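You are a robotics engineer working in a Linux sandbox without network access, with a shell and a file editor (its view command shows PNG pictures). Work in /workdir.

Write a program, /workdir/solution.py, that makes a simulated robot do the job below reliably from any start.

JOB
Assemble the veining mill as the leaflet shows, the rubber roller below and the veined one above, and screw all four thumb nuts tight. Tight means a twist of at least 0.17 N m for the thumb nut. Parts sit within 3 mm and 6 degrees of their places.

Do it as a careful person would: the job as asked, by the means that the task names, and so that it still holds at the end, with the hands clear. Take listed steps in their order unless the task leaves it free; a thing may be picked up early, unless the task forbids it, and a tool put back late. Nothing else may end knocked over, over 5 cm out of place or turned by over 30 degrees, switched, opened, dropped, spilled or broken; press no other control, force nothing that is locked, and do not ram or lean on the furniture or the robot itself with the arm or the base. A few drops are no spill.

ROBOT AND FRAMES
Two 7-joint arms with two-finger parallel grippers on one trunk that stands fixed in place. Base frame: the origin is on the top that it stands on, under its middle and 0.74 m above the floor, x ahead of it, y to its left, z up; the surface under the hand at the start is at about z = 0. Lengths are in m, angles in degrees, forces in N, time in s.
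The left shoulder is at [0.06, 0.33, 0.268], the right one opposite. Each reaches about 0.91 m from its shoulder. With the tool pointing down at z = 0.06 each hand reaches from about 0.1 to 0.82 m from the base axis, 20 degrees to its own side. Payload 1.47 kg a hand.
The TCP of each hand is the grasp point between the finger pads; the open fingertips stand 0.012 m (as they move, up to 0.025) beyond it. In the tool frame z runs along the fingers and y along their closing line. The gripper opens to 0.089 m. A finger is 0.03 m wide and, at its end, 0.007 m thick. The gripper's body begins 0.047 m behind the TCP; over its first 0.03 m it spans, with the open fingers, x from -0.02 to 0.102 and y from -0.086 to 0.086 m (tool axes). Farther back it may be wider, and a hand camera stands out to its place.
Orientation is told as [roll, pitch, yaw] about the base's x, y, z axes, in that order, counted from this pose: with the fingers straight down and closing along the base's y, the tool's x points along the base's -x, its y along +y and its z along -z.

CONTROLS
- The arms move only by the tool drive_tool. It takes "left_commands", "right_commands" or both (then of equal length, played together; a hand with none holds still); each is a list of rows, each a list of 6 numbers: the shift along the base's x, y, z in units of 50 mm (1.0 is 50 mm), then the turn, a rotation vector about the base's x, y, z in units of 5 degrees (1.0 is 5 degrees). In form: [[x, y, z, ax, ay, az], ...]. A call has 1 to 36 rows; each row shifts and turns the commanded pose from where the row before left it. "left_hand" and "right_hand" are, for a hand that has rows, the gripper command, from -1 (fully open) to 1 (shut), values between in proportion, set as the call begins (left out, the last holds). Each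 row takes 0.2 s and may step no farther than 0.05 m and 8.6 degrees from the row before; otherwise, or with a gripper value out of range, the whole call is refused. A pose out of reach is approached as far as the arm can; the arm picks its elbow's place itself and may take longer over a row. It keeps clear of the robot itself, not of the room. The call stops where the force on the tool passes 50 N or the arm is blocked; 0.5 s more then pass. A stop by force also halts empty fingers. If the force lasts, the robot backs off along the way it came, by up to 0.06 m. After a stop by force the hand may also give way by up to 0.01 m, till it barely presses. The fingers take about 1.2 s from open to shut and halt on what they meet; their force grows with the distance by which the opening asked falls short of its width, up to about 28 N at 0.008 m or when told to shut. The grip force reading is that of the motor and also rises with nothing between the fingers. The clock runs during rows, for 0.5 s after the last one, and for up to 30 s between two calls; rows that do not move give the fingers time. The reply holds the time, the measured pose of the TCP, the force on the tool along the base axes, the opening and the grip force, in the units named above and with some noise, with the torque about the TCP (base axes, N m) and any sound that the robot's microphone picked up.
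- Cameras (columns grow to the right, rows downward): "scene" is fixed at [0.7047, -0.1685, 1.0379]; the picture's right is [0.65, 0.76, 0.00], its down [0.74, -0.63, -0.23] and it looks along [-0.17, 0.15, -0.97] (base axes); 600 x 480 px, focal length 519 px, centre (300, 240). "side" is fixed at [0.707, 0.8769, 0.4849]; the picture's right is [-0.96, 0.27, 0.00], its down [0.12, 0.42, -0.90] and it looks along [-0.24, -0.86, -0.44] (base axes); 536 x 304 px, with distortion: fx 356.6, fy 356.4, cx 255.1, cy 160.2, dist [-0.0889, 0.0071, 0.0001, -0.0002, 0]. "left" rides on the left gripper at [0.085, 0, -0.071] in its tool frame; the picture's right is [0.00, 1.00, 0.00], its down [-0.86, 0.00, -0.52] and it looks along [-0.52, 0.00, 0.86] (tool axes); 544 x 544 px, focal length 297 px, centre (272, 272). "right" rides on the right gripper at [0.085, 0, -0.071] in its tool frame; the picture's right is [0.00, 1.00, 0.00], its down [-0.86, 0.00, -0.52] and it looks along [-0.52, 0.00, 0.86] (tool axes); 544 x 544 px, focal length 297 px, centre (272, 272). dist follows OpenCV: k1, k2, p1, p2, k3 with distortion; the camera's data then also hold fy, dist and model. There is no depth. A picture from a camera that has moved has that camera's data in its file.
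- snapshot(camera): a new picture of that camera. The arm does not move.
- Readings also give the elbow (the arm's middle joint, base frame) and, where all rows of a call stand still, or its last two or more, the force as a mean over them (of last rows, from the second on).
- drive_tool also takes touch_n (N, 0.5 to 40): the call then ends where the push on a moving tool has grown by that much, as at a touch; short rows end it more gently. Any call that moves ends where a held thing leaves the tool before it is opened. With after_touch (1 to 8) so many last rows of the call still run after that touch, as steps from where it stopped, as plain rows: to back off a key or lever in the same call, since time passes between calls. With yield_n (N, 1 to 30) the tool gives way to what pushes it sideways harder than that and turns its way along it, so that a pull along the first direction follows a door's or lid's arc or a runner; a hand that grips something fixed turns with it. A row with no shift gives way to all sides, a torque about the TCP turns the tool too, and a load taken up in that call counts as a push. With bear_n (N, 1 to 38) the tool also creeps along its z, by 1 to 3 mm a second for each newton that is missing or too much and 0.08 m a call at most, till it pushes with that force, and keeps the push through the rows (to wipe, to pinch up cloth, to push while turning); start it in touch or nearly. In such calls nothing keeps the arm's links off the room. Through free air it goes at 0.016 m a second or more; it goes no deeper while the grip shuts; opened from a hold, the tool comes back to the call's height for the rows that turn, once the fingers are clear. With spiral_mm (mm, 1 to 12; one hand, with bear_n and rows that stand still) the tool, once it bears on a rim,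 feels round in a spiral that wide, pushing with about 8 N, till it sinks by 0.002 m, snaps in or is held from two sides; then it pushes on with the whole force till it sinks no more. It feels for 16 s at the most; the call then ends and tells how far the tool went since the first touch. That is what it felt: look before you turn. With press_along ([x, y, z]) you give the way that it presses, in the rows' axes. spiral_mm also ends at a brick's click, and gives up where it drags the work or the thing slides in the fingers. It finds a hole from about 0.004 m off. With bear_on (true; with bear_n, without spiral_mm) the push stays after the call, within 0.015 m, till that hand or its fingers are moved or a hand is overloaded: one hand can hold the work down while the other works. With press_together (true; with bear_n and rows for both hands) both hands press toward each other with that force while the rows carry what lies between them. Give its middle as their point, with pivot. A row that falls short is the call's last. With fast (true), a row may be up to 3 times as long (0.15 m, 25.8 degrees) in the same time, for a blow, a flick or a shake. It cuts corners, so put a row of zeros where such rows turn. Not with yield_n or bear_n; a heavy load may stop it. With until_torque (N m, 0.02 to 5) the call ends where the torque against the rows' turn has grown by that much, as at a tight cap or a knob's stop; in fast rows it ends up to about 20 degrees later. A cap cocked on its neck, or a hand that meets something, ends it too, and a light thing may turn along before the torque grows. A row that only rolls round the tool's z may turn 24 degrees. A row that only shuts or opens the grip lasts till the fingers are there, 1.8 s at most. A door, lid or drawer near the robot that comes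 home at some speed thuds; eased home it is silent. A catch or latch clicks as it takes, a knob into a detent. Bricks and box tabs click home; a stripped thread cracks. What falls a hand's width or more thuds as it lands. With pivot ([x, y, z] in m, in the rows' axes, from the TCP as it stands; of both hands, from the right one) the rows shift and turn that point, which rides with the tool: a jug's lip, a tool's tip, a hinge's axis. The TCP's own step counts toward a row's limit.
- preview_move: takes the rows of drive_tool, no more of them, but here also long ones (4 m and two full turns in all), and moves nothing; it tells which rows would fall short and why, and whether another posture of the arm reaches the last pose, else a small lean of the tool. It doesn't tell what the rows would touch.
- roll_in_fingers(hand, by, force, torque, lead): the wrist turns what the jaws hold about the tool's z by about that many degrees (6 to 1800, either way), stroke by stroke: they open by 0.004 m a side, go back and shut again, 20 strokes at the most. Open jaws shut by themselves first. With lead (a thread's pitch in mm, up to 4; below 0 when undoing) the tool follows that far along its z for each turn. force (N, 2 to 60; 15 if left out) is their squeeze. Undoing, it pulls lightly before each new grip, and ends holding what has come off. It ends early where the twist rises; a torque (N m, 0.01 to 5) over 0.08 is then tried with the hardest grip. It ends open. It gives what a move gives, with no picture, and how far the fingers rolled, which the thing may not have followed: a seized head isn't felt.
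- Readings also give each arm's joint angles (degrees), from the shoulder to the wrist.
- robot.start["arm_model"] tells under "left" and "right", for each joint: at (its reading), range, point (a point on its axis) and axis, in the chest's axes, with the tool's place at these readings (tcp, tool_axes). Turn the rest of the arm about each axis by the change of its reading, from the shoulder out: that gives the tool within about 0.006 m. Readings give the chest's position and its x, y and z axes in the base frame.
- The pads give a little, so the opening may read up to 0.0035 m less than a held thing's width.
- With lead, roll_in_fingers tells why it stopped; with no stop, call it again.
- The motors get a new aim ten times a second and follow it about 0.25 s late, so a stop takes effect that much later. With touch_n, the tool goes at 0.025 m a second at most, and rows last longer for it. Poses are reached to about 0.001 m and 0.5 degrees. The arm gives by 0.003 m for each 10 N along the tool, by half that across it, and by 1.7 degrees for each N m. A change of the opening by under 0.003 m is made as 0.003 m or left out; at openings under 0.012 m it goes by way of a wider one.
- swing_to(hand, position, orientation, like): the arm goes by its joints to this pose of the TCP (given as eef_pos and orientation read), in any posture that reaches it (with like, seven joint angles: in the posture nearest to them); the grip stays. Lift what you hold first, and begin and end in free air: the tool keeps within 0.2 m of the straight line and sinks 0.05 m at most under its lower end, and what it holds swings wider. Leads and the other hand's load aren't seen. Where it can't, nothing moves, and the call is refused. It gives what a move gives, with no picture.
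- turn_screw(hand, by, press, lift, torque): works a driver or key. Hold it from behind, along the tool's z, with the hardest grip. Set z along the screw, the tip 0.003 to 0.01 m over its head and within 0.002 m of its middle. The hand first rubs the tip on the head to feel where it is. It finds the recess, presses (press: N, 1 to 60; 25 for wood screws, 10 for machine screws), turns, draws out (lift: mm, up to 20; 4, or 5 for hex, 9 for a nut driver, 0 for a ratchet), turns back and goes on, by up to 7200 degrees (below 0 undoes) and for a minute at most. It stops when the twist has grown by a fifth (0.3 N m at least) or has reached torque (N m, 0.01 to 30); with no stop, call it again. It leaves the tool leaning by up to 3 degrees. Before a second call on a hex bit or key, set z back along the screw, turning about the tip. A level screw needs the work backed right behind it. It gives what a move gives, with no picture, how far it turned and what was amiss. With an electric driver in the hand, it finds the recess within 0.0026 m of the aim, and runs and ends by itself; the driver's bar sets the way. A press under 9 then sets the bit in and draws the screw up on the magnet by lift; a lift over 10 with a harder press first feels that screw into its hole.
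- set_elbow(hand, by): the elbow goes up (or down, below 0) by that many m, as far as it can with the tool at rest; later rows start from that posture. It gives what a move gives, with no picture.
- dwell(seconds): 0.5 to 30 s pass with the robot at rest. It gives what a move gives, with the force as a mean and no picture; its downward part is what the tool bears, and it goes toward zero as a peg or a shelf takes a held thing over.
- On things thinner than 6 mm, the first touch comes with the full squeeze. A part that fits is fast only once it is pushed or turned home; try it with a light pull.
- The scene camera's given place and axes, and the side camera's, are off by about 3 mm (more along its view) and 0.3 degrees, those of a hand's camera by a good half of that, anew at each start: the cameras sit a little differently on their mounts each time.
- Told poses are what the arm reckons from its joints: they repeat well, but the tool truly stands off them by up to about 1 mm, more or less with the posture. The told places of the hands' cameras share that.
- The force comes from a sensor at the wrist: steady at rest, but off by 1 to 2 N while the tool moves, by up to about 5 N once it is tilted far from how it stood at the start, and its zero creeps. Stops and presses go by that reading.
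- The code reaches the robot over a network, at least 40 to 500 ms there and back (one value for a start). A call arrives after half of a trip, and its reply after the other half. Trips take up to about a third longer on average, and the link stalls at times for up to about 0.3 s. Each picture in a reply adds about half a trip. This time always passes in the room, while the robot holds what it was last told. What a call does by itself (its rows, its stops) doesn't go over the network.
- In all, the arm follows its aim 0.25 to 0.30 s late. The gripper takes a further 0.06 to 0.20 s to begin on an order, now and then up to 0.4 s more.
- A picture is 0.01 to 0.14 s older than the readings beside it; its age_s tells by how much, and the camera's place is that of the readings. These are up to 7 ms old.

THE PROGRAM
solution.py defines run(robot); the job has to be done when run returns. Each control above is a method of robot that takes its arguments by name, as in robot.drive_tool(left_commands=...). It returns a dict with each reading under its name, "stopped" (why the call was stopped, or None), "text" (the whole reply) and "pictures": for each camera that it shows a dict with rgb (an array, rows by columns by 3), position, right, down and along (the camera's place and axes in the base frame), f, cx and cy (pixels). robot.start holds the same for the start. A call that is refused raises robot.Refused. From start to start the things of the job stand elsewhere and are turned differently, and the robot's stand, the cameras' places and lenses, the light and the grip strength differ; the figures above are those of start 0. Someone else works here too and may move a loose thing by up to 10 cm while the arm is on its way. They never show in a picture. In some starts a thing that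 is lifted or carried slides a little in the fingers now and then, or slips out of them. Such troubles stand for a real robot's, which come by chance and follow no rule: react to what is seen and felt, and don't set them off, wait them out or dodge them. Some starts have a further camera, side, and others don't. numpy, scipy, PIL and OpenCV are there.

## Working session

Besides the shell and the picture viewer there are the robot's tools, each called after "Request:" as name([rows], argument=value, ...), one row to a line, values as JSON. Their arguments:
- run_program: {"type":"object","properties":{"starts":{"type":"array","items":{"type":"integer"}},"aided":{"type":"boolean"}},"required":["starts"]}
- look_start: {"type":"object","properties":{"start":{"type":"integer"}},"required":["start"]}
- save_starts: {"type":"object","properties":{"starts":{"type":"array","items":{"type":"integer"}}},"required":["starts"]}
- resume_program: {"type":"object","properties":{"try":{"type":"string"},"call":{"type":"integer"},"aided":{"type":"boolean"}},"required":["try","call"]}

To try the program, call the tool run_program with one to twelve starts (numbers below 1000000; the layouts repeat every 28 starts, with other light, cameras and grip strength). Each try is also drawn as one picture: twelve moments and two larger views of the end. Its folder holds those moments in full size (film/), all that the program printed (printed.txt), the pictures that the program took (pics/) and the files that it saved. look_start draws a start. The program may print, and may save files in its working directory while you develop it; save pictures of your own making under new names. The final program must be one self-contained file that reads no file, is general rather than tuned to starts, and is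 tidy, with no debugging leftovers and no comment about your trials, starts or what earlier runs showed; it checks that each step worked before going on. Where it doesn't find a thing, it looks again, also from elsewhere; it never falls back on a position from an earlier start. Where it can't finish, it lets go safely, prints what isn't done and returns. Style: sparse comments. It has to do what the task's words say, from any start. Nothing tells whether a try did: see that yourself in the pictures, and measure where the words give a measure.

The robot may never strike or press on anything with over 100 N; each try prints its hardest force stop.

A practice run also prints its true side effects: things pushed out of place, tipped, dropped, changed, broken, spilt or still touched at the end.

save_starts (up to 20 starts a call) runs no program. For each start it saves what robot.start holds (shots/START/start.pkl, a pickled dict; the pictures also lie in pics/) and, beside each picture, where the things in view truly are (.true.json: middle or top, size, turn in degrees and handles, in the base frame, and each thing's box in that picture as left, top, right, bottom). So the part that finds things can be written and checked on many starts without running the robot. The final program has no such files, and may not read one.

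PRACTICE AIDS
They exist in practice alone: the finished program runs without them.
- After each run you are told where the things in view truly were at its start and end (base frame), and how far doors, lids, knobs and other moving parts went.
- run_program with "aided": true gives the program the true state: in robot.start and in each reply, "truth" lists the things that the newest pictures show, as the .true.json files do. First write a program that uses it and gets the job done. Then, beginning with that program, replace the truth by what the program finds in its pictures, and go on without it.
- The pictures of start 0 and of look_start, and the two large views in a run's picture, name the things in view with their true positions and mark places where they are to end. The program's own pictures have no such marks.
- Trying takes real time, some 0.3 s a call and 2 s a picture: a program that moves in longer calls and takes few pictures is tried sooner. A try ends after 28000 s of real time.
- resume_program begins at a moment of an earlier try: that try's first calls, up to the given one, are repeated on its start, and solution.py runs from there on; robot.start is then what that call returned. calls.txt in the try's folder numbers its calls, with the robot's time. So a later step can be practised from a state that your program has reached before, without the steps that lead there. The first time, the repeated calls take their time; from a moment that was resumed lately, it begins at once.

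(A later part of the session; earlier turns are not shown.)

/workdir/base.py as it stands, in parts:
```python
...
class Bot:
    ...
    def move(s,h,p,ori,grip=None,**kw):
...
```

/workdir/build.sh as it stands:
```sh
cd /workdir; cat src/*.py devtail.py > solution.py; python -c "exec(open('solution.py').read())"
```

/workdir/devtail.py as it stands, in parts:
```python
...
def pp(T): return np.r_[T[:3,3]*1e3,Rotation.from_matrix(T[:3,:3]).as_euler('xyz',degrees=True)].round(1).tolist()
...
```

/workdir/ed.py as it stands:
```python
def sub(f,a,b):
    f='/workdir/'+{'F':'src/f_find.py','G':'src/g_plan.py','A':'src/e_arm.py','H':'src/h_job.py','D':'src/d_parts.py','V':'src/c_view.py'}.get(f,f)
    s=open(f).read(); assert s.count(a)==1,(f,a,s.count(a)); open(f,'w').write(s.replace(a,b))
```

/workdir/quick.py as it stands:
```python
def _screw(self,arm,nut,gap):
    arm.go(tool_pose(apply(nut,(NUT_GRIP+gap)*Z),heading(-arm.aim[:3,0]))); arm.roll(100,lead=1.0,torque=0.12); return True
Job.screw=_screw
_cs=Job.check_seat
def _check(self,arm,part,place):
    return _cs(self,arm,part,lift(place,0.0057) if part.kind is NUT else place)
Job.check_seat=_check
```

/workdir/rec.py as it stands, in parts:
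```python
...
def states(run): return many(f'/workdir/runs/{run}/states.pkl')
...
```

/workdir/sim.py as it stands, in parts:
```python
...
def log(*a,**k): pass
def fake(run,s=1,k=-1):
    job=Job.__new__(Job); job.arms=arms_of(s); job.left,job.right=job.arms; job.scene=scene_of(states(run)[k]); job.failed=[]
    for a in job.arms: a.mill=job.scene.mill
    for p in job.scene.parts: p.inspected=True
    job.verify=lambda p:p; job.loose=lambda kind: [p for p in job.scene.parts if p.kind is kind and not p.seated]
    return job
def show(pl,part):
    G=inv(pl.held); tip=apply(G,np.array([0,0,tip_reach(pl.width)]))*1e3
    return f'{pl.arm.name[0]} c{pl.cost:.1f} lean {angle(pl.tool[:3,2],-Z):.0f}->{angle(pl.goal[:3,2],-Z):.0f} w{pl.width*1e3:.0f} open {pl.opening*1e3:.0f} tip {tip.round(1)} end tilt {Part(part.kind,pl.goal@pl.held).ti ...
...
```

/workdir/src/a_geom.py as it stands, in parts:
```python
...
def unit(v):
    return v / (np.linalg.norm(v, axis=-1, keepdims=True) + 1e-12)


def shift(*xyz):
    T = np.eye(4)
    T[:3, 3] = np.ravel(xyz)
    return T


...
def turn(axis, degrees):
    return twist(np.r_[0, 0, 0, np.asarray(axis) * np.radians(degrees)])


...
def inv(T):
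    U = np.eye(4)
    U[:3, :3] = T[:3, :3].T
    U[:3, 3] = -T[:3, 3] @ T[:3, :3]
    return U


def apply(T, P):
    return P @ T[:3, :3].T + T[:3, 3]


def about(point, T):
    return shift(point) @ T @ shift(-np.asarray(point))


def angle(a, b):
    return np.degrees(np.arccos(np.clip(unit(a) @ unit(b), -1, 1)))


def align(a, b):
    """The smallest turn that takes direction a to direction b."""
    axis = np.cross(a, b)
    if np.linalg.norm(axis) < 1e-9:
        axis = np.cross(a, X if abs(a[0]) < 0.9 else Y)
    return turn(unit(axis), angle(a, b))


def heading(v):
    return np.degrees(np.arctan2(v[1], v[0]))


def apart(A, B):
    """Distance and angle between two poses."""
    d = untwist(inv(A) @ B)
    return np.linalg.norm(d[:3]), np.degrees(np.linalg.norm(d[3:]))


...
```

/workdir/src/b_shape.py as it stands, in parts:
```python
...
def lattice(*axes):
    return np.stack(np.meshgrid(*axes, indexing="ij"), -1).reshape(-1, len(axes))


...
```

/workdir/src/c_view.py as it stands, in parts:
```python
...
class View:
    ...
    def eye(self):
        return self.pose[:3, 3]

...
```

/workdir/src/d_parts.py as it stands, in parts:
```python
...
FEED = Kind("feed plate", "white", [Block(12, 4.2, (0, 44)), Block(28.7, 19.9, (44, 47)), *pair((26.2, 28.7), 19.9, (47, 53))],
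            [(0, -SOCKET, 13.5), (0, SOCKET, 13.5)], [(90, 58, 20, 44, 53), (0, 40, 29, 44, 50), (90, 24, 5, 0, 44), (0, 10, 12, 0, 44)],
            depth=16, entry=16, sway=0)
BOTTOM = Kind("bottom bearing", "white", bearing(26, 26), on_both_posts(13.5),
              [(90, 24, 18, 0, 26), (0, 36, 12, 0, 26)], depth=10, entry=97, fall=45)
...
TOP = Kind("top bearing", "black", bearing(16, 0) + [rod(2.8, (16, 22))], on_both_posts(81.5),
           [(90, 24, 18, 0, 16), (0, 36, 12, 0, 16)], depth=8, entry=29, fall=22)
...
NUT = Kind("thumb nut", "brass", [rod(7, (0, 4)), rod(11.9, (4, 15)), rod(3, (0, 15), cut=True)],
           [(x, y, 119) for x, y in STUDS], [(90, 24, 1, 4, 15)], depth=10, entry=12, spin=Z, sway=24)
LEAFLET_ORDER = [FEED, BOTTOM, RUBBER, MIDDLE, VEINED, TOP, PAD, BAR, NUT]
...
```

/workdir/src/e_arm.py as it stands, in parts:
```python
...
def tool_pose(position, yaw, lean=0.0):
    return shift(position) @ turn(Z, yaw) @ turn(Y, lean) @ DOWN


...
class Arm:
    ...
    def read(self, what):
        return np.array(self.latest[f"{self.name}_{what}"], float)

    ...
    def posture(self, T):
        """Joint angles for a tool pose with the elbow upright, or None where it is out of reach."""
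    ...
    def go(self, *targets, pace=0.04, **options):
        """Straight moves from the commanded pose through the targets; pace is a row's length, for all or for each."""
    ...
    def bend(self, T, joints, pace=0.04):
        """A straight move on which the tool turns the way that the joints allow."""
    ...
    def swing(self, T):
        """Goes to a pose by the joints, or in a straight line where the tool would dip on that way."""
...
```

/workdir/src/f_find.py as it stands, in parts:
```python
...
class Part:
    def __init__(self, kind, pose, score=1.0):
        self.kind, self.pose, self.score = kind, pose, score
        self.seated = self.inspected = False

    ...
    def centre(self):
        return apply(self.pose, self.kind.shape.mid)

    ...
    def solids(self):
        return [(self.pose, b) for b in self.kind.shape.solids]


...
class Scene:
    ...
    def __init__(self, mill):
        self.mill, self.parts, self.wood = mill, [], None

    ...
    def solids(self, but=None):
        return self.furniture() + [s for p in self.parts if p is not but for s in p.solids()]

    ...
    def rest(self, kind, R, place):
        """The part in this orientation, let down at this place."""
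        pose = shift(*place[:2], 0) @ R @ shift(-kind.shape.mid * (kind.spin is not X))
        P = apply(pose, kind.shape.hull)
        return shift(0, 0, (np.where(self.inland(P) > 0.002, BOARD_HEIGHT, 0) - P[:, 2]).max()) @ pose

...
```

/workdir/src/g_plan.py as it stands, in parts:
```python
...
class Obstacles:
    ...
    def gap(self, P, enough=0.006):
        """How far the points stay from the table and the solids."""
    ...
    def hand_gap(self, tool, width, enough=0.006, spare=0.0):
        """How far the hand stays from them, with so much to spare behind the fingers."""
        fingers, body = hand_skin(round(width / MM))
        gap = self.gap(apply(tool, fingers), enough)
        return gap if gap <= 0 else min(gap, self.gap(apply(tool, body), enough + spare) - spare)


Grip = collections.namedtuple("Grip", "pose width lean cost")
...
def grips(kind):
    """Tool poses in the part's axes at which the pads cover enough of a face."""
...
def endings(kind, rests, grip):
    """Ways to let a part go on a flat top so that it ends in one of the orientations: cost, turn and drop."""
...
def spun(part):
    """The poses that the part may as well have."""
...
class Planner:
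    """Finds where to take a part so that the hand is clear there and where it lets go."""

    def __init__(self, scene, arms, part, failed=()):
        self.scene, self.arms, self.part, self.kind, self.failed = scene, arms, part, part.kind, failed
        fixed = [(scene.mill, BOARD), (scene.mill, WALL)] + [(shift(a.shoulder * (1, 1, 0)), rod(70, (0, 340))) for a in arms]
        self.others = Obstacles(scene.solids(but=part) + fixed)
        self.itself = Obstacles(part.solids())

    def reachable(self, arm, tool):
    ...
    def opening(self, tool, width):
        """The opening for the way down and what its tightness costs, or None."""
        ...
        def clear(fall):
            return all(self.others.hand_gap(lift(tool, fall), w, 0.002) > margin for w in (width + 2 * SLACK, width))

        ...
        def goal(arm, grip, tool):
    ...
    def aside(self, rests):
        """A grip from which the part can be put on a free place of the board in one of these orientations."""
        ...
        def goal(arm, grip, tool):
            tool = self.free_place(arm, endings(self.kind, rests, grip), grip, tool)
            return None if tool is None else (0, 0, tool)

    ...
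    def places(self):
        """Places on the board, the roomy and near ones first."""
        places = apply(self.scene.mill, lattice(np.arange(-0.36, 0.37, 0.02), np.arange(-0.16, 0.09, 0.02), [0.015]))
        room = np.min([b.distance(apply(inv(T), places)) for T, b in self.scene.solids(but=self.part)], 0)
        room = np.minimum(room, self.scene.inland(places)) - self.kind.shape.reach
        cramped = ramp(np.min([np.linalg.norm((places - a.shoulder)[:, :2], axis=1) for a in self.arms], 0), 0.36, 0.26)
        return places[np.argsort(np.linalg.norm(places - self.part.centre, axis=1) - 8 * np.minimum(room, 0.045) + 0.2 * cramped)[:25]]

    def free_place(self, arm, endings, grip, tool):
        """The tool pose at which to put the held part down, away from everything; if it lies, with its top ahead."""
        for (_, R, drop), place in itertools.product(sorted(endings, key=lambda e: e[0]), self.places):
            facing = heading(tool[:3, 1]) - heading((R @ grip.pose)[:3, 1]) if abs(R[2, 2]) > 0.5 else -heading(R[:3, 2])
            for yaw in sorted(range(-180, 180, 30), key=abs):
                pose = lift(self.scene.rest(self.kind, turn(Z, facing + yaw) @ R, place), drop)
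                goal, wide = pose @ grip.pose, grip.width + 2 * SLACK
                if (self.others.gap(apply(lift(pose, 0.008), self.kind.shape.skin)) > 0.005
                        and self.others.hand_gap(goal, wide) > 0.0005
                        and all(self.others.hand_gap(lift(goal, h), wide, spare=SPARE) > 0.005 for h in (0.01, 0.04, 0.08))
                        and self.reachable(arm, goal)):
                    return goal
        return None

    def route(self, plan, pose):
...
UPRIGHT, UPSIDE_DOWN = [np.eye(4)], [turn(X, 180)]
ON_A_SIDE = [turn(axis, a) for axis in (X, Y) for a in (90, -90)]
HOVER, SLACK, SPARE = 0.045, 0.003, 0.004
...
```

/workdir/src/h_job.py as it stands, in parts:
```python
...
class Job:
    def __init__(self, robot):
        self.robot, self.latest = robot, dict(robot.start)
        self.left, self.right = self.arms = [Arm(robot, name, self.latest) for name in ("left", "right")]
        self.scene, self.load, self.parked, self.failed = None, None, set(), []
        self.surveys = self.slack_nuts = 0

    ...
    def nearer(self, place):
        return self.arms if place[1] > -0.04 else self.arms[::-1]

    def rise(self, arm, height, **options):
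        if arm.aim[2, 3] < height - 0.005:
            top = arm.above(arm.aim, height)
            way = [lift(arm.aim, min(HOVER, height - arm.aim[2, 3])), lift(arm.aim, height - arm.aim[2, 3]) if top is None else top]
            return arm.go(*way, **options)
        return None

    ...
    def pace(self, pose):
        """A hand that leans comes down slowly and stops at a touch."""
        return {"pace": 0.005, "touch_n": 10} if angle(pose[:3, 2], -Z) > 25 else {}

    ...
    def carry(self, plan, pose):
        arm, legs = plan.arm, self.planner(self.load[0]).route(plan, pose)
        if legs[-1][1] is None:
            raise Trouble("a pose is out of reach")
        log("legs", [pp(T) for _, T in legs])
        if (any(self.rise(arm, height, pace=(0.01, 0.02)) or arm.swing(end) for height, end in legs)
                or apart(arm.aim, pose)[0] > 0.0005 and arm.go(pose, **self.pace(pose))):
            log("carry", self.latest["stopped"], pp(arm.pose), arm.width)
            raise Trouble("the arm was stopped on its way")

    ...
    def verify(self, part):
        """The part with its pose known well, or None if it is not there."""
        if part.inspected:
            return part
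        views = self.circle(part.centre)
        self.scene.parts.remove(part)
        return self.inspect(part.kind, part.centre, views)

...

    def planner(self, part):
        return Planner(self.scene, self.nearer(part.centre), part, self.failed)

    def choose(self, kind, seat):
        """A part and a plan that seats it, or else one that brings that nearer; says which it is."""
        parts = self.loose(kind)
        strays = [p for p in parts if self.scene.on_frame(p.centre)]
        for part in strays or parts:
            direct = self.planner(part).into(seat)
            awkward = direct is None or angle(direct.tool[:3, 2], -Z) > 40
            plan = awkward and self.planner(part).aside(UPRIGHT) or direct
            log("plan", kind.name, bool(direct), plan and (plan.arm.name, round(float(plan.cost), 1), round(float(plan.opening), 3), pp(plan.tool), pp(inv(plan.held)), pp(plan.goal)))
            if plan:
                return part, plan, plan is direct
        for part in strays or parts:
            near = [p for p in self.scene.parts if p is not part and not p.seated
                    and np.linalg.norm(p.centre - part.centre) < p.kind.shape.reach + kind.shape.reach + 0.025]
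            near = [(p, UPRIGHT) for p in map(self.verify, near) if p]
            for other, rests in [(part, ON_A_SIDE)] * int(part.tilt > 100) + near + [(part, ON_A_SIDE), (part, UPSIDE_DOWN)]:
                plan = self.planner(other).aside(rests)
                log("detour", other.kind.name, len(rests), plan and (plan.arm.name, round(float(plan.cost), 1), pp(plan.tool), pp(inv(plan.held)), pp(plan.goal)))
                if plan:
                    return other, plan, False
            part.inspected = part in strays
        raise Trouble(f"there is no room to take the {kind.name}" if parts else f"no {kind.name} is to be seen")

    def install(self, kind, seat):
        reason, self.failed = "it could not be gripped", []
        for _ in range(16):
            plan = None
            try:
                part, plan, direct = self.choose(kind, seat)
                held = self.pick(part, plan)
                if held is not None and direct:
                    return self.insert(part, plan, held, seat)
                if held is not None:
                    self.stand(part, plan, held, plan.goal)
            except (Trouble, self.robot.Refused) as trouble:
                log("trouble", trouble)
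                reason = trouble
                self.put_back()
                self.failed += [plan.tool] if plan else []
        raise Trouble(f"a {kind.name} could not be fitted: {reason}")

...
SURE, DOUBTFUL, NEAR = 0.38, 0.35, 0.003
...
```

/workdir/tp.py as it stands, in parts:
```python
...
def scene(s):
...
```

```bash
cd /workdir && cat rc.py && cat > e1.py <<'E'
from ed import sub
sub('H','''        for part in strays or parts:
            near = [p for p in self.scene.parts if p is not part and not p.seated
                    and np.linalg.norm(p.centre - part.centre) < p.kind.shape.reach + kind.shape.reach + 0.025]
            near = [(p, UPRIGHT) for p in map(self.verify, near) if p]
            for other, rests in [(part, ON_A_SIDE)] * int(part.tilt > 100) + near + [(part, ON_A_SIDE), (part, UPSIDE_DOWN)]:
                plan = self.planner(other).aside(rests)
                log("detour", other.kind.name, len(rests), plan and (plan.arm.name, round(float(plan.cost), 1), pp(plan.tool), pp(inv(plan.held)), pp(plan.goal)))
                if plan:
                    return other, plan, False
''','''        for part in strays or parts:
            for other, rests in self.detours(part):
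                other = self.verify(other)
                plan = other and self.planner(other, None if other is part else part).aside(rests)
                log("detour", other and other.kind.name, len(rests), plan and (plan.arm.name, round(float(plan.cost), 1), pp(plan.tool), pp(inv(plan.held)), pp(plan.goal)))
                if plan:
                    self.moved[other.kind, id(rests)] += 1
                    return other, plan, False
''')
sub('H','''    def planner(self, part):
        return Planner(self.scene, self.nearer(part.centre), part, self.failed)
''','''    def planner(self, part, shun=None):
        return Planner(self.scene, self.nearer(part.centre), part, self.failed, shun)

    def detours(self, part):
        """What to move, and how to put it down, so that a part gets easier to take; the least tried first."""
        near = [(p, UPRIGHT) for p in self.scene.parts if p is not part and not p.seated
                and np.linalg.norm(p.centre - part.centre) < p.kind.shape.reach + part.kind.shape.reach + 0.025]
        laid, first = [(part, ON_A_SIDE)], int(part.tilt > 30)
        moves = laid[:first] + near + laid[first:] + [(part, UPSIDE_DOWN)]
        return sorted(moves, key=lambda move: self.moved[move[0].kind, id(move[1])])
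''')
sub('H','''        reason, self.failed = "it could not be gripped", []
''','''        reason, self.failed, self.moved = "it could not be gripped", [], collections.Counter()
''')
sub('H','''        self.scene, self.load, self.parked, self.failed = None, None, set(), []
''','''        self.scene = self.load = None
        self.parked, self.failed, self.moved = set(), [], collections.Counter()
''')
sub('G','''    def __init__(self, scene, arms, part, failed=()):
        self.scene, self.arms, self.part, self.kind, self.failed = scene, arms, part, part.kind, failed
''','''    def __init__(self, scene, arms, part, failed, shun):
        self.scene, self.arms, self.part, self.kind, self.failed, self.shun = scene, arms, part, part.kind, failed, shun
''')
sub('G','''        """Places on the board, the roomy and near ones first."""
        places = apply(self.scene.mill, lattice(np.arange(-0.36, 0.37, 0.02), np.arange(-0.16, 0.09, 0.02), [0.015]))
''','''        """Places on the board, the roomy and near ones first; none beside the part to shun."""
        places = apply(self.scene.mill, lattice(np.arange(-0.36, 0.37, 0.02), np.arange(-0.16, 0.09, 0.02), [0.015]))
        if self.shun:
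            places = places[np.linalg.norm(places - self.shun.centre, axis=1) > self.kind.shape.reach + self.shun.kind.shape.reach + 0.04]
''')
sub('sim.py','job.failed=[]','job.failed=[]; job.moved=collections.Counter()')
sub('H','''        if (any(self.rise(arm, height, pace=(0.01, 0.02)) or arm.swing(end) for height, end in legs)
                or apart(arm.aim, pose)[0] > 0.0005 and arm.go(pose, **self.pace(pose))):
''','''        if (any(self.rise(arm, height, pace=(0.01, GENTLE)) or move(end) for height, end, move in legs)
                or apart(arm.aim, pose)[0] > 0.0005 and arm.go(pose, **self.pace(pose))):
''')
E
echo
```

```text
exec(open("/workdir/sim.py").read().rsplit("if __"+"name__",1)[0])
def stage(kind):
    job=fake('029_start95'); sc=job.scene; sc.parts=[]
    for k in LEAFLET_ORDER:
        for seat in (k.seats if k is not kind else k.seats[:-1]):
            p=Part(k,sc.mill@seat); p.seated=True; sc.parts.append(p)
        if k is kind: break
    return job
def attempt(job,kind,pose,verbose=False):
    sc=job.scene; part=Part(kind,pose); part.inspected=True; sc.parts.append(part); seq=''
    try:
        for n in range(5):
            try: _,plan,direct=job.choose(kind,kind.seats[-1])
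            except Trouble as e: return seq+'X'
            if verbose: print('   ',show(plan,part))
            seq+=plan.arm.name[0]
            if direct: return seq
            T=plan.goal@plan.held; R=T.copy(); R[:3,3]=0
            k=np.abs(R[2,:3]).argmax(); R=align(R[:3,k]*np.sign(R[2,k]),Z)@R
            if kind is FEED and k<2: R=turn(unit(np.cross(R[:3,2],Z)),20)@R
            part.pose=sc.rest(kind,R,apply(T,kind.shape.mid))
        return seq+'LOOP'
    finally: sc.parts.remove(part)
RESTS={'up':np.eye(4),'x':turn(X,90),'y':turn(Y,90),'inv':turn(X,180)}
if __name__=='__main__':
    rng=np.random.default_rng(int(sys.argv[1]))
    for name in sys.argv[2:]:
        kind=globals()[name]; job=stage(kind)
        for rn,R in RESTS.items():
            if kind.spin is X and rn!='up' or kind.spin is Z and rn=='y' or rn=='inv' and len(kind.alike)>2: continue
            if kind is FEED and rn in 'xy': R=turn({'x':X,'y':Y}[rn],70)
            out=[]; t=time.time()
            for n in range(8):
                while True:
                    place=np.array([rng.uniform(0.3,0.64),rng.uniform(-0.35,0.42)]); yaw=rng.uniform(0,360)
                    pose=job.scene.rest(kind,turn(Z,yaw)@R,place)
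                    if Obstacles(job.scene.solids()).gap(apply(pose,kind.shape.skin))>0.001: break
                r=attempt(job,kind,pose); out.append(r if r[-1] in 'lr' else f'{r}@{place.round(3)},{yaw:.0f}')
            print(name,rn,*out,f'{time.time()-t:.0f}s',flush=True)
```

```bash
cd /workdir && python - <<'E'
s=open('e1.py').read()
s=s[:s.index("sub('H','''        if (any(self.rise")]
s+='''sub('H',"""        if (any(self.rise(arm, height, pace=(0.01, 0.02)) or arm.swing(end) for height, end in legs)
                or apart(arm.aim, pose)[0] > 0.0005 and arm.go(pose, **self.pace(pose))):
""","""        moves = [lambda T: arm.bend(T, arm.posture(T), GENTLE)] * (len(legs) - 1) + [arm.swing]
        if (any(self.rise(arm, height, pace=(0.01, GENTLE)) or move(end) for (height, end), move in zip(legs, moves))
                or apart(arm.aim, pose)[0] > 0.0005 and arm.go(pose, **self.pace(pose))):
""")
sub('H',"""SURE, DOUBTFUL, NEAR""","""GENTLE = 0.02  # m a row; a part that slips out at this pace is not thrown
SURE, DOUBTFUL, NEAR""")
'''
open('e1.py','w').write(s)
E
python e1.py && cat > rc3.py <<'E'
exec(open("/workdir/sim.py").read().rsplit("if __"+"name__",1)[0])
import warnings; warnings.simplefilter('ignore')
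RESTS={'up':np.eye(4),'x':turn(X,90),'y':turn(Y,90),'inv':turn(X,180)}
def settle_(sc,kind,T):
    R=T.copy(); R[:3,3]=0
    k=np.abs(R[2,:3]).argmax(); R=align(R[:3,k]*np.sign(R[2,k]),Z)@R
    if kind is FEED and k<2: R=turn(unit(np.cross(R[:3,2],Z)),20)@R
    if kind is TOP and R[2,2]<-0.9: R=R@turn(X,22)
    return sc.rest(kind,R,apply(T,kind.shape.mid))
def attempt(job,kind,seat,verbose=False):
    sc=job.scene; seq=''; job.moved.clear()
    for n in range(8):
        try: part,plan,direct=job.choose(kind,seat)
        except Trouble as e: return seq+'X'
        if verbose: print('   ',part.kind.name,show(plan,part))
        seq+=plan.arm.name[0] if part.kind is kind else 'n'
        if direct: return seq+'.'
        part.pose=settle_(sc,part.kind,plan.goal@plan.held)
    return seq+'LOOP'
RUNS=sorted(d[5:] for d in glob.glob('runs/03[25]_*') if len(states(d[5:]))>=18)
def case(seed,kind):
    rng=np.random.default_rng(seed); run=RUNS[rng.integers(len(RUNS))]
    k=sum(len(q.seats) for q in LEAFLET_ORDER[:LEAFLET_ORDER.index(kind)+1])-1
    job=fake(run,1,k); sc=job.scene; old=[p for p in sc.parts if p.kind is kind and not p.seated]
    start=old[0].centre if old else np.array([0.5,0.2,0]); sc.parts=[p for p in sc.parts if p not in old]; obs=Obstacles(sc.solids())
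    rn=rng.choice(['up'] if kind.spin is X else ['x','y','x','y','inv','up']); R=RESTS[rn]
    for n in range(3000):
        place=start+rng.uniform(0,1)*(sc.mill[:3,3]-start)+rng.normal(0,0.04,3); yaw=rng.uniform(0,360)
        pose=settle_(sc,kind,shift(place)@turn(Z,yaw)@R)
        if place[0]<0.65 and obs.gap(apply(pose,kind.shape.skin))>0.0002: break
    part=Part(kind,pose); part.inspected=True; sc.parts.append(part)
    return job,f'{run} {rn} {part.centre.round(3)} yaw {yaw:.0f}'
if __name__=='__main__':
    a,b=int(sys.argv[1]),int(sys.argv[2])
    for name in sys.argv[3:]:
        kind=globals()[name]; out=[]; t=time.time()
        for seed in range(a,b):
            job,text=case(seed,kind); r=attempt(job,kind,kind.seats[-1],b==a+1); out.append(r)
            if r[-1]!='.' or len(r)>5: print('  ',name,seed,r,text,flush=True)
        print(name,*out,f'{time.time()-t:.0f}s',flush=True)
E
export OMP_NUM_THREADS=1; (timeout 560 python rc3.py 0 24 FEED > o1.txt 2>&1 &  timeout 560 python rc3.py 0 16 BOTTOM MIDDLE RUBBER VEINED > o2.txt 2>&1; wait); cat o1.txt o2.txt
```

```text
   FEED 15 lnlll. 035_start121 inv [0.628 0.102 0.035] yaw 76
FEED rr. rrr. rr. rrr. rr. rrr. ll. ll. ll. l. rr. ll. rr. l. lll. lnlll. ll. r. ll. ll. ll. lll. rr. rrrr. 95s
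   BOTTOM 15 llllllllLOOP 035_start121 inv [0.489 0.174 0.022] yaw 119
BOTTOM ll. ll. ll. ll. nlr. lll. lr. ll. lll. r. l. lr. lll. l. rrr. llllllllLOOP 45s
MIDDLE ll. ll. ll. ll. l. l. ll. ll. ll. l. l. lr. nlll. l. r. l. 17s
RUBBER r. r. r. r. r. r. l. r. r. r. r. r. r. r. r. r. 35s
VEINED r. r. r. r. rr. r. r. r. r. r. r. r. r. r. r. r. 11s
```

```bash
cd /workdir && export OMP_NUM_THREADS=1; python rc3.py 15 16 BOTTOM FEED; (timeout 540 python rc3.py 0 40 TOP PAD BAR NUT > o1.txt 2>&1 &  timeout 540 python rc3.py 16 70 BOTTOM FEED > o2.txt 2>&1; wait); cat o1.txt o2.txt
```

```text
    bottom bearing l c5.3 lean 20->58 w24 open 40 tip [-0.  -5.3 10.3] end tilt 102 at [0.41 0.2  0.05]
    bottom bearing l c5.2 lean 20->58 w24 open 40 tip [-0.  -6.9 10.5] end tilt 168 at [0.45 0.19 0.04]
    bottom bearing l c5.3 lean 20->58 w24 open 40 tip [ 0.   5.3 10.3] end tilt 102 at [0.41 0.2  0.05]
    bottom bearing l c5.2 lean 20->58 w24 open 40 tip [ 0.   6.9 10.5] end tilt 168 at [0.45 0.19 0.04]
    bottom bearing l c5.3 lean 20->58 w24 open 40 tip [-0.  -5.3 10.3] end tilt 102 at [0.41 0.2  0.05]
    bottom bearing l c5.2 lean 20->58 w24 open 40 tip [-0.  -6.9 10.5] end tilt 168 at [0.45 0.19 0.04]
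    bottom bearing l c5.3 lean 20->58 w24 open 40 tip [ 0.   5.3 10.3] end tilt 102 at [0.41 0.2  0.05]
    bottom bearing l c5.2 lean 20->58 w24 open 40 tip [ 0.   6.9 10.5] end tilt 168 at [0.45 0.19 0.04]
   BOTTOM 15 llllllllLOOP 035_start121 inv [0.489 0.174 0.022] yaw 119
BOTTOM llllllllLOOP 4s
    feed plate l c6.9 lean 30->48 w10 open 26 tip [-1.1  0.  12.2] end tilt 102 at [0.35 0.21 0.06]
    bottom bearing l c0.0 lean 0->0 w24 open 40 tip [-0. -0. 16.] end tilt 0 at [0.52 0.28 0.05]
    feed plate l c3.2 lean 10->10 w10 open 26 tip [ 0.4  0.  21.9] end tilt 90 at [0.38 0.2  0.06]
    feed plate l c7.9 lean 60->10 w40 open 56 tip [ 1.4  0.  39.1] end tilt 0 at [0.38 0.2  0.07]
    feed plate l c1.2 lean 5->5 w58 open 74 tip [ 0.   3.1 38.4] end tilt 0 at [0.38 0.02 0.08]
   FEED 15 lnlll. 035_start121 inv [0.628 0.102 0.035] yaw 76
FEED lnlll. 9s
   TOP 0 rrlll. 035_start120 y [0.408 0.137 0.021] yaw 329
   TOP 16 llllllllLOOP 035_start112 y [0.309 0.046 0.021] yaw 235
   TOP 19 llllllllLOOP 035_start112 x [0.333 0.046 0.027] yaw 17
   TOP 21 llllllllLOOP 032_start131 inv [0.432 0.135 0.02 ] yaw 353
   TOP 24 rlrrr. 032_start135 y [ 0.309 -0.107  0.021] yaw 205
   TOP 32 llllllllLOOP 035_start121 x [0.433 0.165 0.027] yaw 350
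   TOP 39 X 035_start125 y [0.512 0.076 0.021] yaw 290
TOP rrlll. rr. ll. ll. l. lll. ll. ll. ll. l. l. lrr. lll. l. lll. lll. llllllllLOOP rl. ll. llllllllLOOP ll. llllllllLOOP ll. lll. rlrrr. rr. ll. lll. l. ll. lll. rl. llllllllLOOP ll. lll. lll. rrr. lll. ll. X 95s
   PAD 1 X 032_start139 y [0.345 0.045 0.017] yaw 163
   PAD 5 X 035_start117 inv [0.403 0.117 0.015] yaw 138
   PAD 18 X 035_start121 x [0.347 0.059 0.017] yaw 252
   PAD 20 X 035_start121 y [0.292 0.019 0.017] yaw 230
   PAD 32 X 035_start121 x [0.353 0.073 0.017] yaw 98
PAD ll. X ll. ll. l. X ll. ll. ll. l. l. ll. ll. l. l. l. ll. l. X ll. X l. ll. l. ll. rrr. ll. l. l. rll. ll. l. X ll. ll. ll. ll. l. ll. lr. 90s
   BAR 6 X 032_start136 y [0.444 0.156 0.018] yaw 3
   BAR 12 X 035_start116 y [0.403 0.144 0.018] yaw 241
   BAR 14 nX 032_start129 inv [0.42  0.134 0.014] yaw 269
   BAR 20 X 035_start121 y [0.527 0.088 0.018] yaw 291
BAR ll. lll. ll. ll. l. l. X ll. ll. l. l. ll. X l. nX l. ll. l. ll. ll. X l. ll. l. ll. ll. ll. l. l. ll. ll. l. ll. ll. ll. ll. ll. l. ll. ll. 19s
   NUT 12 X 035_start116 y [0.357 0.117 0.021] yaw 1
   NUT 19 X 035_start112 x [0.43  0.128 0.021] yaw 17
   NUT 32 X 035_start121 x [0.453 0.124 0.021] yaw 350
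   NUT 37 llllllllLOOP 032_start129 inv [0.42  0.156 0.017] yaw 162
NUT ll. ll. ll. ll. l. lll. lll. ll. ll. l. l. ll. X l. lll. lll. ll. l. ll. X ll. lll. ll. lll. ll. ll. ll. lll. l. ll. rll. l. X ll. lll. lll. ll. llllllllLOOP ll. ll. 84s
BOTTOM ll. l. ll. ll. ll. lll. ll. lll. ll. ll. ll. lll. l. lll. ll. l. lll. ll. ll. ll. lll. llll. ll. ll. lll. l. lll. ll. lll. lll. l. lll. lll. ll. lll. l. ll. ll. lll. lll. lll. lll. ll. ll. rl. rr. rrr. rr. l. ll. l. ll. ll. ll. 143s
   FEED 57 rrrrrrrrLOOP 032_start114 inv [ 0.365 -0.117  0.036] yaw 68
FEED ll. r. ll. ll. ll. lll. rr. rrrr. rr. nrr. rr. rrr. l. ll. rr. l. ll. ll. rr. lr. rrr. lll. rr. ll. lll. r. rrr. rr. rr. rl. r. rrr. rr. rrr. rrr. r. ll. rr. lll. lll. rrr. rrrrrrrrLOOP rr. lr. ll. rl. ll. ll. r. ll. l. rrr. rr. rr. 251s
```

```bash
cd /workdir && export OMP_NUM_THREADS=1; cat > t2.py <<'E'
exec(open("/workdir/rc3.py").read().rsplit("if __"+"name__",1)[0])
def why(job,p,rests=UPRIGHT):
    pl=job.planner(p); C=collections.Counter()
    for g in grips(p.kind):
        for T in spun(p):
            tool=T@g.pose
            if tool[2,2]>-0.4: continue
            E=endings(p.kind,rests,g); key=(round(g.width*1e3),round(angle(tool[:3,2],-Z)/10)*10)
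            if not E: continue
            if pl.opening(tool,g.width) is None: C[key+('no opening',)]+=1; continue
            if not any(pl.reachable(a,tool) for a in job.arms): C[key+('no reach',)]+=1; continue
            C[key+('ok',)]+=1
    print('     ',sorted(C.items()))
for kind,seed in ((BOTTOM,15),(TOP,16),(NUT,37),(FEED,57)):
    job,text=case(seed,kind); sc=job.scene; print(kind.name,text)
    for n in range(2):
        part,plan,direct=job.choose(kind,kind.seats[-1]); print('  ',show(plan,part))
        part.pose=settle_(sc,part.kind,plan.goal@plan.held)
        if n==0:
            print('    pose',pp(part.pose),'top',part.pose[:3,2].round(2),[(p.kind.name,p.centre[:2].round(2)) for p in sc.parts if not p.seated and p is not part and np.linalg.norm(p.centre-part.centre)<0.12]); why(job,part)
E
python t2.py
```

```text
bottom bearing 035_start121 inv [0.489 0.174 0.022] yaw 119
   l c5.3 lean 20->58 w24 open 40 tip [-0.  -5.3 10.3] end tilt 102 at [0.41 0.2  0.05]
    pose [418.5, 191.4, 27.0, -90.0, 0.0, -150.0] top [ 0.5  -0.87  0.  ] [('spring pad', array([0.54, 0.17])), ('thumb nut', array([0.49, 0.22]))]
      [((24, 20, 'no opening'), 27), ((24, 30, 'no opening'), 37), ((24, 40, 'no opening'), 46), ((24, 50, 'no opening'), 48), ((24, 60, 'no opening'), 58)]
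   l c5.2 lean 20->58 w24 open 40 tip [-0.  -6.9 10.5] end tilt 168 at [0.45 0.19 0.04]
top bearing 035_start112 y [0.309 0.046 0.021] yaw 235
   l c4.6 lean 0->0 w36 open 46 tip [-4.  0.  8.] end tilt 90 at [0.38 0.18 0.05]
    pose [379.5, 189.9, 21.0, -120.0, 90.0, 180.0] top [ 0.5  -0.87 -0.  ] [('thumb nut', array([0.37, 0.28]))]
      [((36, 20, 'no opening'), 11), ((36, 30, 'no opening'), 10), ((36, 40, 'no opening'), 24), ((36, 50, 'no opening'), 26), ((36, 60, 'no opening'), 32)]
   l c6.6 lean 30->48 w36 open 52 tip [1.4 0.  8.8] end tilt 168 at [0.4  0.19 0.04]
thumb nut 032_start129 inv [0.42  0.156 0.017] yaw 162
   l c13.0 lean 60->18 w24 open 40 tip [0.  8.9 0.8] end tilt 102 at [0.42 0.2  0.04]
    pose [424.5, 188.3, 20.8, -90.0, 0.0, 180.0] top [ 0. -1.  0.] []
      [((24, 0, 'no opening'), 16), ((24, 10, 'no opening'), 46), ((24, 20, 'no opening'), 85), ((24, 30, 'no opening'), 114), ((24, 40, 'no opening'), 150), ((24, 50, 'no opening'), 192), ((24, 60, 'no opening'), 216)]
   l c6.5 lean 10->56 w24 open 40 tip [0.  6.4 2.5] end tilt 156 at [0.44 0.18 0.04]
feed plate 032_start114 inv [ 0.365 -0.117  0.036] yaw 68
   r c6.9 lean 30->48 w10 open 26 tip [-1.1  0.  12.2] end tilt 102 at [ 0.35 -0.15  0.06]
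    pose [352.5, -141.1, 20.9, -0.0, 70.0, 60.0] top [0.47 0.81 0.34] []
      [((10, 10, 'no opening'), 40), ((10, 20, 'no opening'), 62), ((10, 30, 'no opening'), 88), ((10, 40, 'no opening'), 94), ((10, 50, 'no opening'), 104), ((10, 60, 'no opening'), 222), ((40, 10, 'no opening'), 12), ((40, 20, 'no opening'), 28), ((40, 30, 'no opening'), 36), ((40, 40, 'no opening'), 44), ((40, 50, 'no opening'), 72), ((40, 60, 'no opening'), 220)]
   r c3.6 lean 10->10 w10 open 26 tip [ 0.4  0.  21.9] end tilt 90 at [ 0.36 -0.12  0.06]
```

```bash
cd /workdir && export OMP_NUM_THREADS=1; cat > e1.py <<'E'
from ed import sub
sub('H','''        laid, first = [(part, ON_A_SIDE)], int(part.tilt > 30)
        moves = laid[:first] + near + laid[first:] + [(part, UPSIDE_DOWN)]
        return sorted(moves, key=lambda move: self.moved[move[0].kind, id(move[1])])
''','''        moves = [(part, ON_A_SIDE)] + near if part.tilt > 30 else near + [(part, ON_A_SIDE)]
        return sorted(moves, key=lambda move: self.moved[move[0].kind, id(move[1])]) + [(part, UPSIDE_DOWN)]
''')
sub('G','''                        and self.reachable(arm, goal)):
                    return goal
        return None
''','''                        and self.reachable(arm, goal) and (abs(R[2, 2]) > 0.5 or self.room_to_lean(pose))):
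                    return goal
        return None

    def room_to_lean(self, pose):
        """Whether a hand could come from the top's side, as it must to stand up a part that lies so."""
        tool = tool_pose(apply(pose, self.kind.shape.mid) + 0.01 * Z, heading(pose[:3, 2]), 35) @ shift(0, 0, -0.02)
        return any(self.others.hand_gap(T, 0.05, spare=SPARE) > 0.003 and self.reachable(arm, T)
                   for T in (tool, tool @ turn(Z, 180)) for arm in self.arms)
''')
sub('G','''"""The tool pose at which to put the held part down, away from everything; if it lies, with its top ahead."""''','''"""The tool pose at which to put the held part down, away from everything."""''')
E
python e1.py; (timeout 560 python rc3.py 0 40 TOP NUT PAD BAR > o1.txt 2>&1 &  timeout 560 python rc3.py 10 60 BOTTOM FEED > o2.txt 2>&1; wait); cat o1.txt o2.txt
```

```text
   TOP 39 X 035_start125 y [0.512 0.076 0.021] yaw 290
TOP rll. rr. ll. ll. l. lll. ll. ll. ll. l. l. lrr. lll. l. lll. lll. lll. rl. ll. lll. ll. lll. ll. lll. rrr. rr. ll. lll. l. ll. lll. rl. lll. ll. lll. lll. rrr. lll. ll. X 89s
   NUT 12 X 035_start116 y [0.357 0.117 0.021] yaw 1
   NUT 19 X 035_start112 x [0.43  0.128 0.021] yaw 17
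   NUT 32 X 035_start121 x [0.453 0.124 0.021] yaw 350
NUT ll. ll. ll. ll. l. lll. lll. ll. ll. l. l. ll. X l. lll. lll. ll. l. ll. X ll. lll. ll. lll. ll. ll. ll. lll. l. ll. rll. l. X ll. lll. lll. ll. lll. ll. ll. 93s
   PAD 1 X 032_start139 y [0.345 0.045 0.017] yaw 163
   PAD 5 X 035_start117 inv [0.403 0.117 0.015] yaw 138
   PAD 18 X 035_start121 x [0.347 0.059 0.017] yaw 252
   PAD 20 X 035_start121 y [0.292 0.019 0.017] yaw 230
   PAD 32 X 035_start121 x [0.353 0.073 0.017] yaw 98
PAD ll. X ll. ll. l. X ll. ll. ll. l. l. ll. ll. l. l. l. ll. l. X ll. X l. ll. l. ll. rrr. ll. l. l. rll. ll. l. X ll. ll. ll. ll. l. ll. lr. 82s
   BAR 6 X 032_start136 y [0.444 0.156 0.018] yaw 3
   BAR 12 X 035_start116 y [0.403 0.144 0.018] yaw 241
   BAR 14 nX 032_start129 inv [0.42  0.134 0.014] yaw 269
   BAR 20 X 035_start121 y [0.527 0.088 0.018] yaw 291
BAR ll. lll. ll. ll. l. l. X ll. ll. l. l. ll. X l. nX l. ll. l. ll. ll. X l. ll. l. ll. ll. ll. l. l. ll. ll. l. ll. ll. ll. ll. ll. l. ll. ll. 19s
BOTTOM l. lr. lll. l. rrr. lll. ll. l. ll. ll. ll. lll. ll. lll. ll. ll. ll. lll. l. lll. ll. l. lll. ll. ll. ll. lll. llll. ll. ll. lll. l. lll. ll. lll. lll. l. lll. lll. ll. lll. l. ll. ll. lll. lll. lll. lll. ll. ll. 135s
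FEED rr. ll. rr. l. lll. lll. ll. r. ll. ll. ll. lll. rr. rrr. rr. nrr. rr. rrr. l. ll. rr. l. ll. ll. rr. lr. rrr. lll. rr. ll. lll. r. rrr. rr. rr. rl. r. rrr. rr. rrr. rrr. r. ll. rr. lll. lll. rrr. rrr. rr. lr. 189s
```

```bash
cd /workdir && export OMP_NUM_THREADS=1; cat > e1.py <<'E'
from ed import sub
sub('G','''        area, middle = half * (high - low), np.array([0, 0, (low + high) / 2])
''','''        area, middle = half * (high - low), np.array([0, 0, (low + high) / 2])
        axes = about(middle, turn(X, 90)) if degrees is None else turn(Z, degrees)
''')
sub('G','''Grip(turn(Z, degrees + flip) @ pose,''','''Grip(axes @ turn(Z, flip) @ pose,''')
sub('D','''    faces: where the jaws can take it, as (turn about z, width, half length, lowest z, highest z), the usual grip first.
''','''    faces: where the jaws can take it, as (turn about z, width, half length, lowest z, highest z), the usual grip first;
    with no turn, it is taken by top and bottom as it lies.
''')
sub('D','''[(90, 17.5, 1, 0, 11)]''','''[(90, 17.5, 1, 0, 11), (None, 11, 3, 2.5, 8.5)]''')
sub('D','''[(90, 18, 36, 0, 9), (0, 72, 9, 0, 9)]''','''[(90, 18, 36, 0, 9), (0, 72, 9, 0, 9), (None, 9, 9, -31.5, 40.5)]''')
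sub('D','''[(90, 24, 1, 4, 15)]''','''[(90, 24, 1, 4, 15), (None, 15, 4, 3.5, 11.5)]''')
E
python e1.py; (timeout 560 python rc3.py 0 40 NUT BAR > o1.txt 2>&1 &  timeout 560 python rc3.py 0 40 PAD > o2.txt 2>&1; wait); cat o1.txt o2.txt; python rc3.py 6 7 BAR; python rc3.py 12 13 NUT; python rc3.py 1 2 PAD
```

```text
   NUT 19 X 035_start112 x [0.43  0.128 0.021] yaw 17
   NUT 32 X 035_start121 x [0.453 0.124 0.021] yaw 350
NUT ll. ll. ll. ll. l. lll. lll. ll. ll. l. l. ll. lll. l. lll. lll. ll. l. ll. X ll. lll. ll. lll. ll. ll. ll. lll. l. ll. rll. l. X ll. lll. lll. ll. lll. ll. ll. 114s
   BAR 14 nX 032_start129 inv [0.42  0.134 0.014] yaw 269
BAR ll. ll. ll. ll. l. l. ll. ll. ll. l. l. ll. rl. l. nX l. ll. l. ll. ll. ll. l. ll. l. ll. ll. ll. l. l. ll. ll. l. ll. ll. ll. ll. ll. l. ll. ll. 29s
   PAD 1 X 032_start139 y [0.345 0.045 0.017] yaw 163
   PAD 5 X 035_start117 inv [0.403 0.117 0.015] yaw 138
   PAD 18 X 035_start121 x [0.347 0.059 0.017] yaw 252
   PAD 32 X 035_start121 x [0.353 0.073 0.017] yaw 98
PAD ll. X ll. ll. l. X ll. ll. ll. l. l. ll. ll. l. l. l. ll. l. X ll. lrr. l. ll. l. ll. lrr. ll. l. l. lll. ll. l. X ll. ll. ll. ll. l. ll. lr. 106s
    yoke bar l c9.6 lean 10->54 w9 open 25 tip [-3.2  8.7  4.5] end tilt 36 at [0.43 0.22 0.04]
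    yoke bar l c0.1 lean 0->0 w18 open 34 tip [-0.  -0.   2.5] end tilt 0 at [0.43 0.08 0.15]
BAR ll. 1s
    thumb nut l c3.1 lean 20->20 w15 open 31 tip [-3.1  3.1  7.5] end tilt 90 at [0.41 0.21 0.04]
    thumb nut l c6.4 lean 10->56 w24 open 40 tip [ 0.   6.4 16.5] end tilt 24 at [0.4  0.21 0.04]
    thumb nut l c0.2 lean 0->0 w24 open 40 tip [0. 0. 5.] end tilt 0 at [0.4  0.08 0.16]
NUT lll. 5s
   PAD 1 X 032_start139 y [0.345 0.045 0.017] yaw 163
PAD X 7s
```

```bash
cd /workdir && export OMP_NUM_THREADS=1; cat > e1.py <<'E'
from ed import sub
sub('G','''                if drop < 0.004:''','''                if drop < 0.004 and abs(tool[2, 1]) < 0.3:''')
E
python e1.py; python rc3.py 6 7 BAR; python rc3.py 12 13 BAR;  python rc3.py 20 21 BAR; sh build.sh && cat quick.py >> solution.py
```

```text
    yoke bar l c4.2 lean 10->10 w9 open 25 tip [-0.6  0.1  4.5] end tilt 90 at [0.45 0.2  0.04]
    yoke bar l c9.7 lean 30->24 w72 open 88 tip [ 0.4 -0.   4.3] end tilt 36 at [0.44 0.21 0.03]
    yoke bar l c0.5 lean 0->0 w18 open 34 tip [0.  0.  2.5] end tilt 0 at [0.43 0.08 0.15]
BAR lll. 2s
    yoke bar r c8.3 lean 10->10 w9 open 25 tip [-3.2  8.7  4.5] end tilt 90 at [0.39 0.19 0.05]
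    yoke bar l c9.7 lean 30->24 w72 open 88 tip [0.4 0.  4.3] end tilt 36 at [0.41 0.2  0.03]
    yoke bar l c0.8 lean 0->0 w18 open 34 tip [0.  0.  2.5] end tilt 0 at [0.43 0.08 0.15]
BAR rll. 7s
    yoke bar l c2.0 lean 0->0 w9 open 25 tip [-2.5 -0.   4.5] end tilt 90 at [0.4  0.2  0.05]
    yoke bar l c9.5 lean 20->34 w72 open 88 tip [0.5 0.  4.3] end tilt 36 at [0.4  0.21 0.03]
    yoke bar l c0.4 lean 0->0 w18 open 34 tip [0.  0.  2.5] end tilt 0 at [0.43 0.08 0.15]
BAR lll. 1s
```

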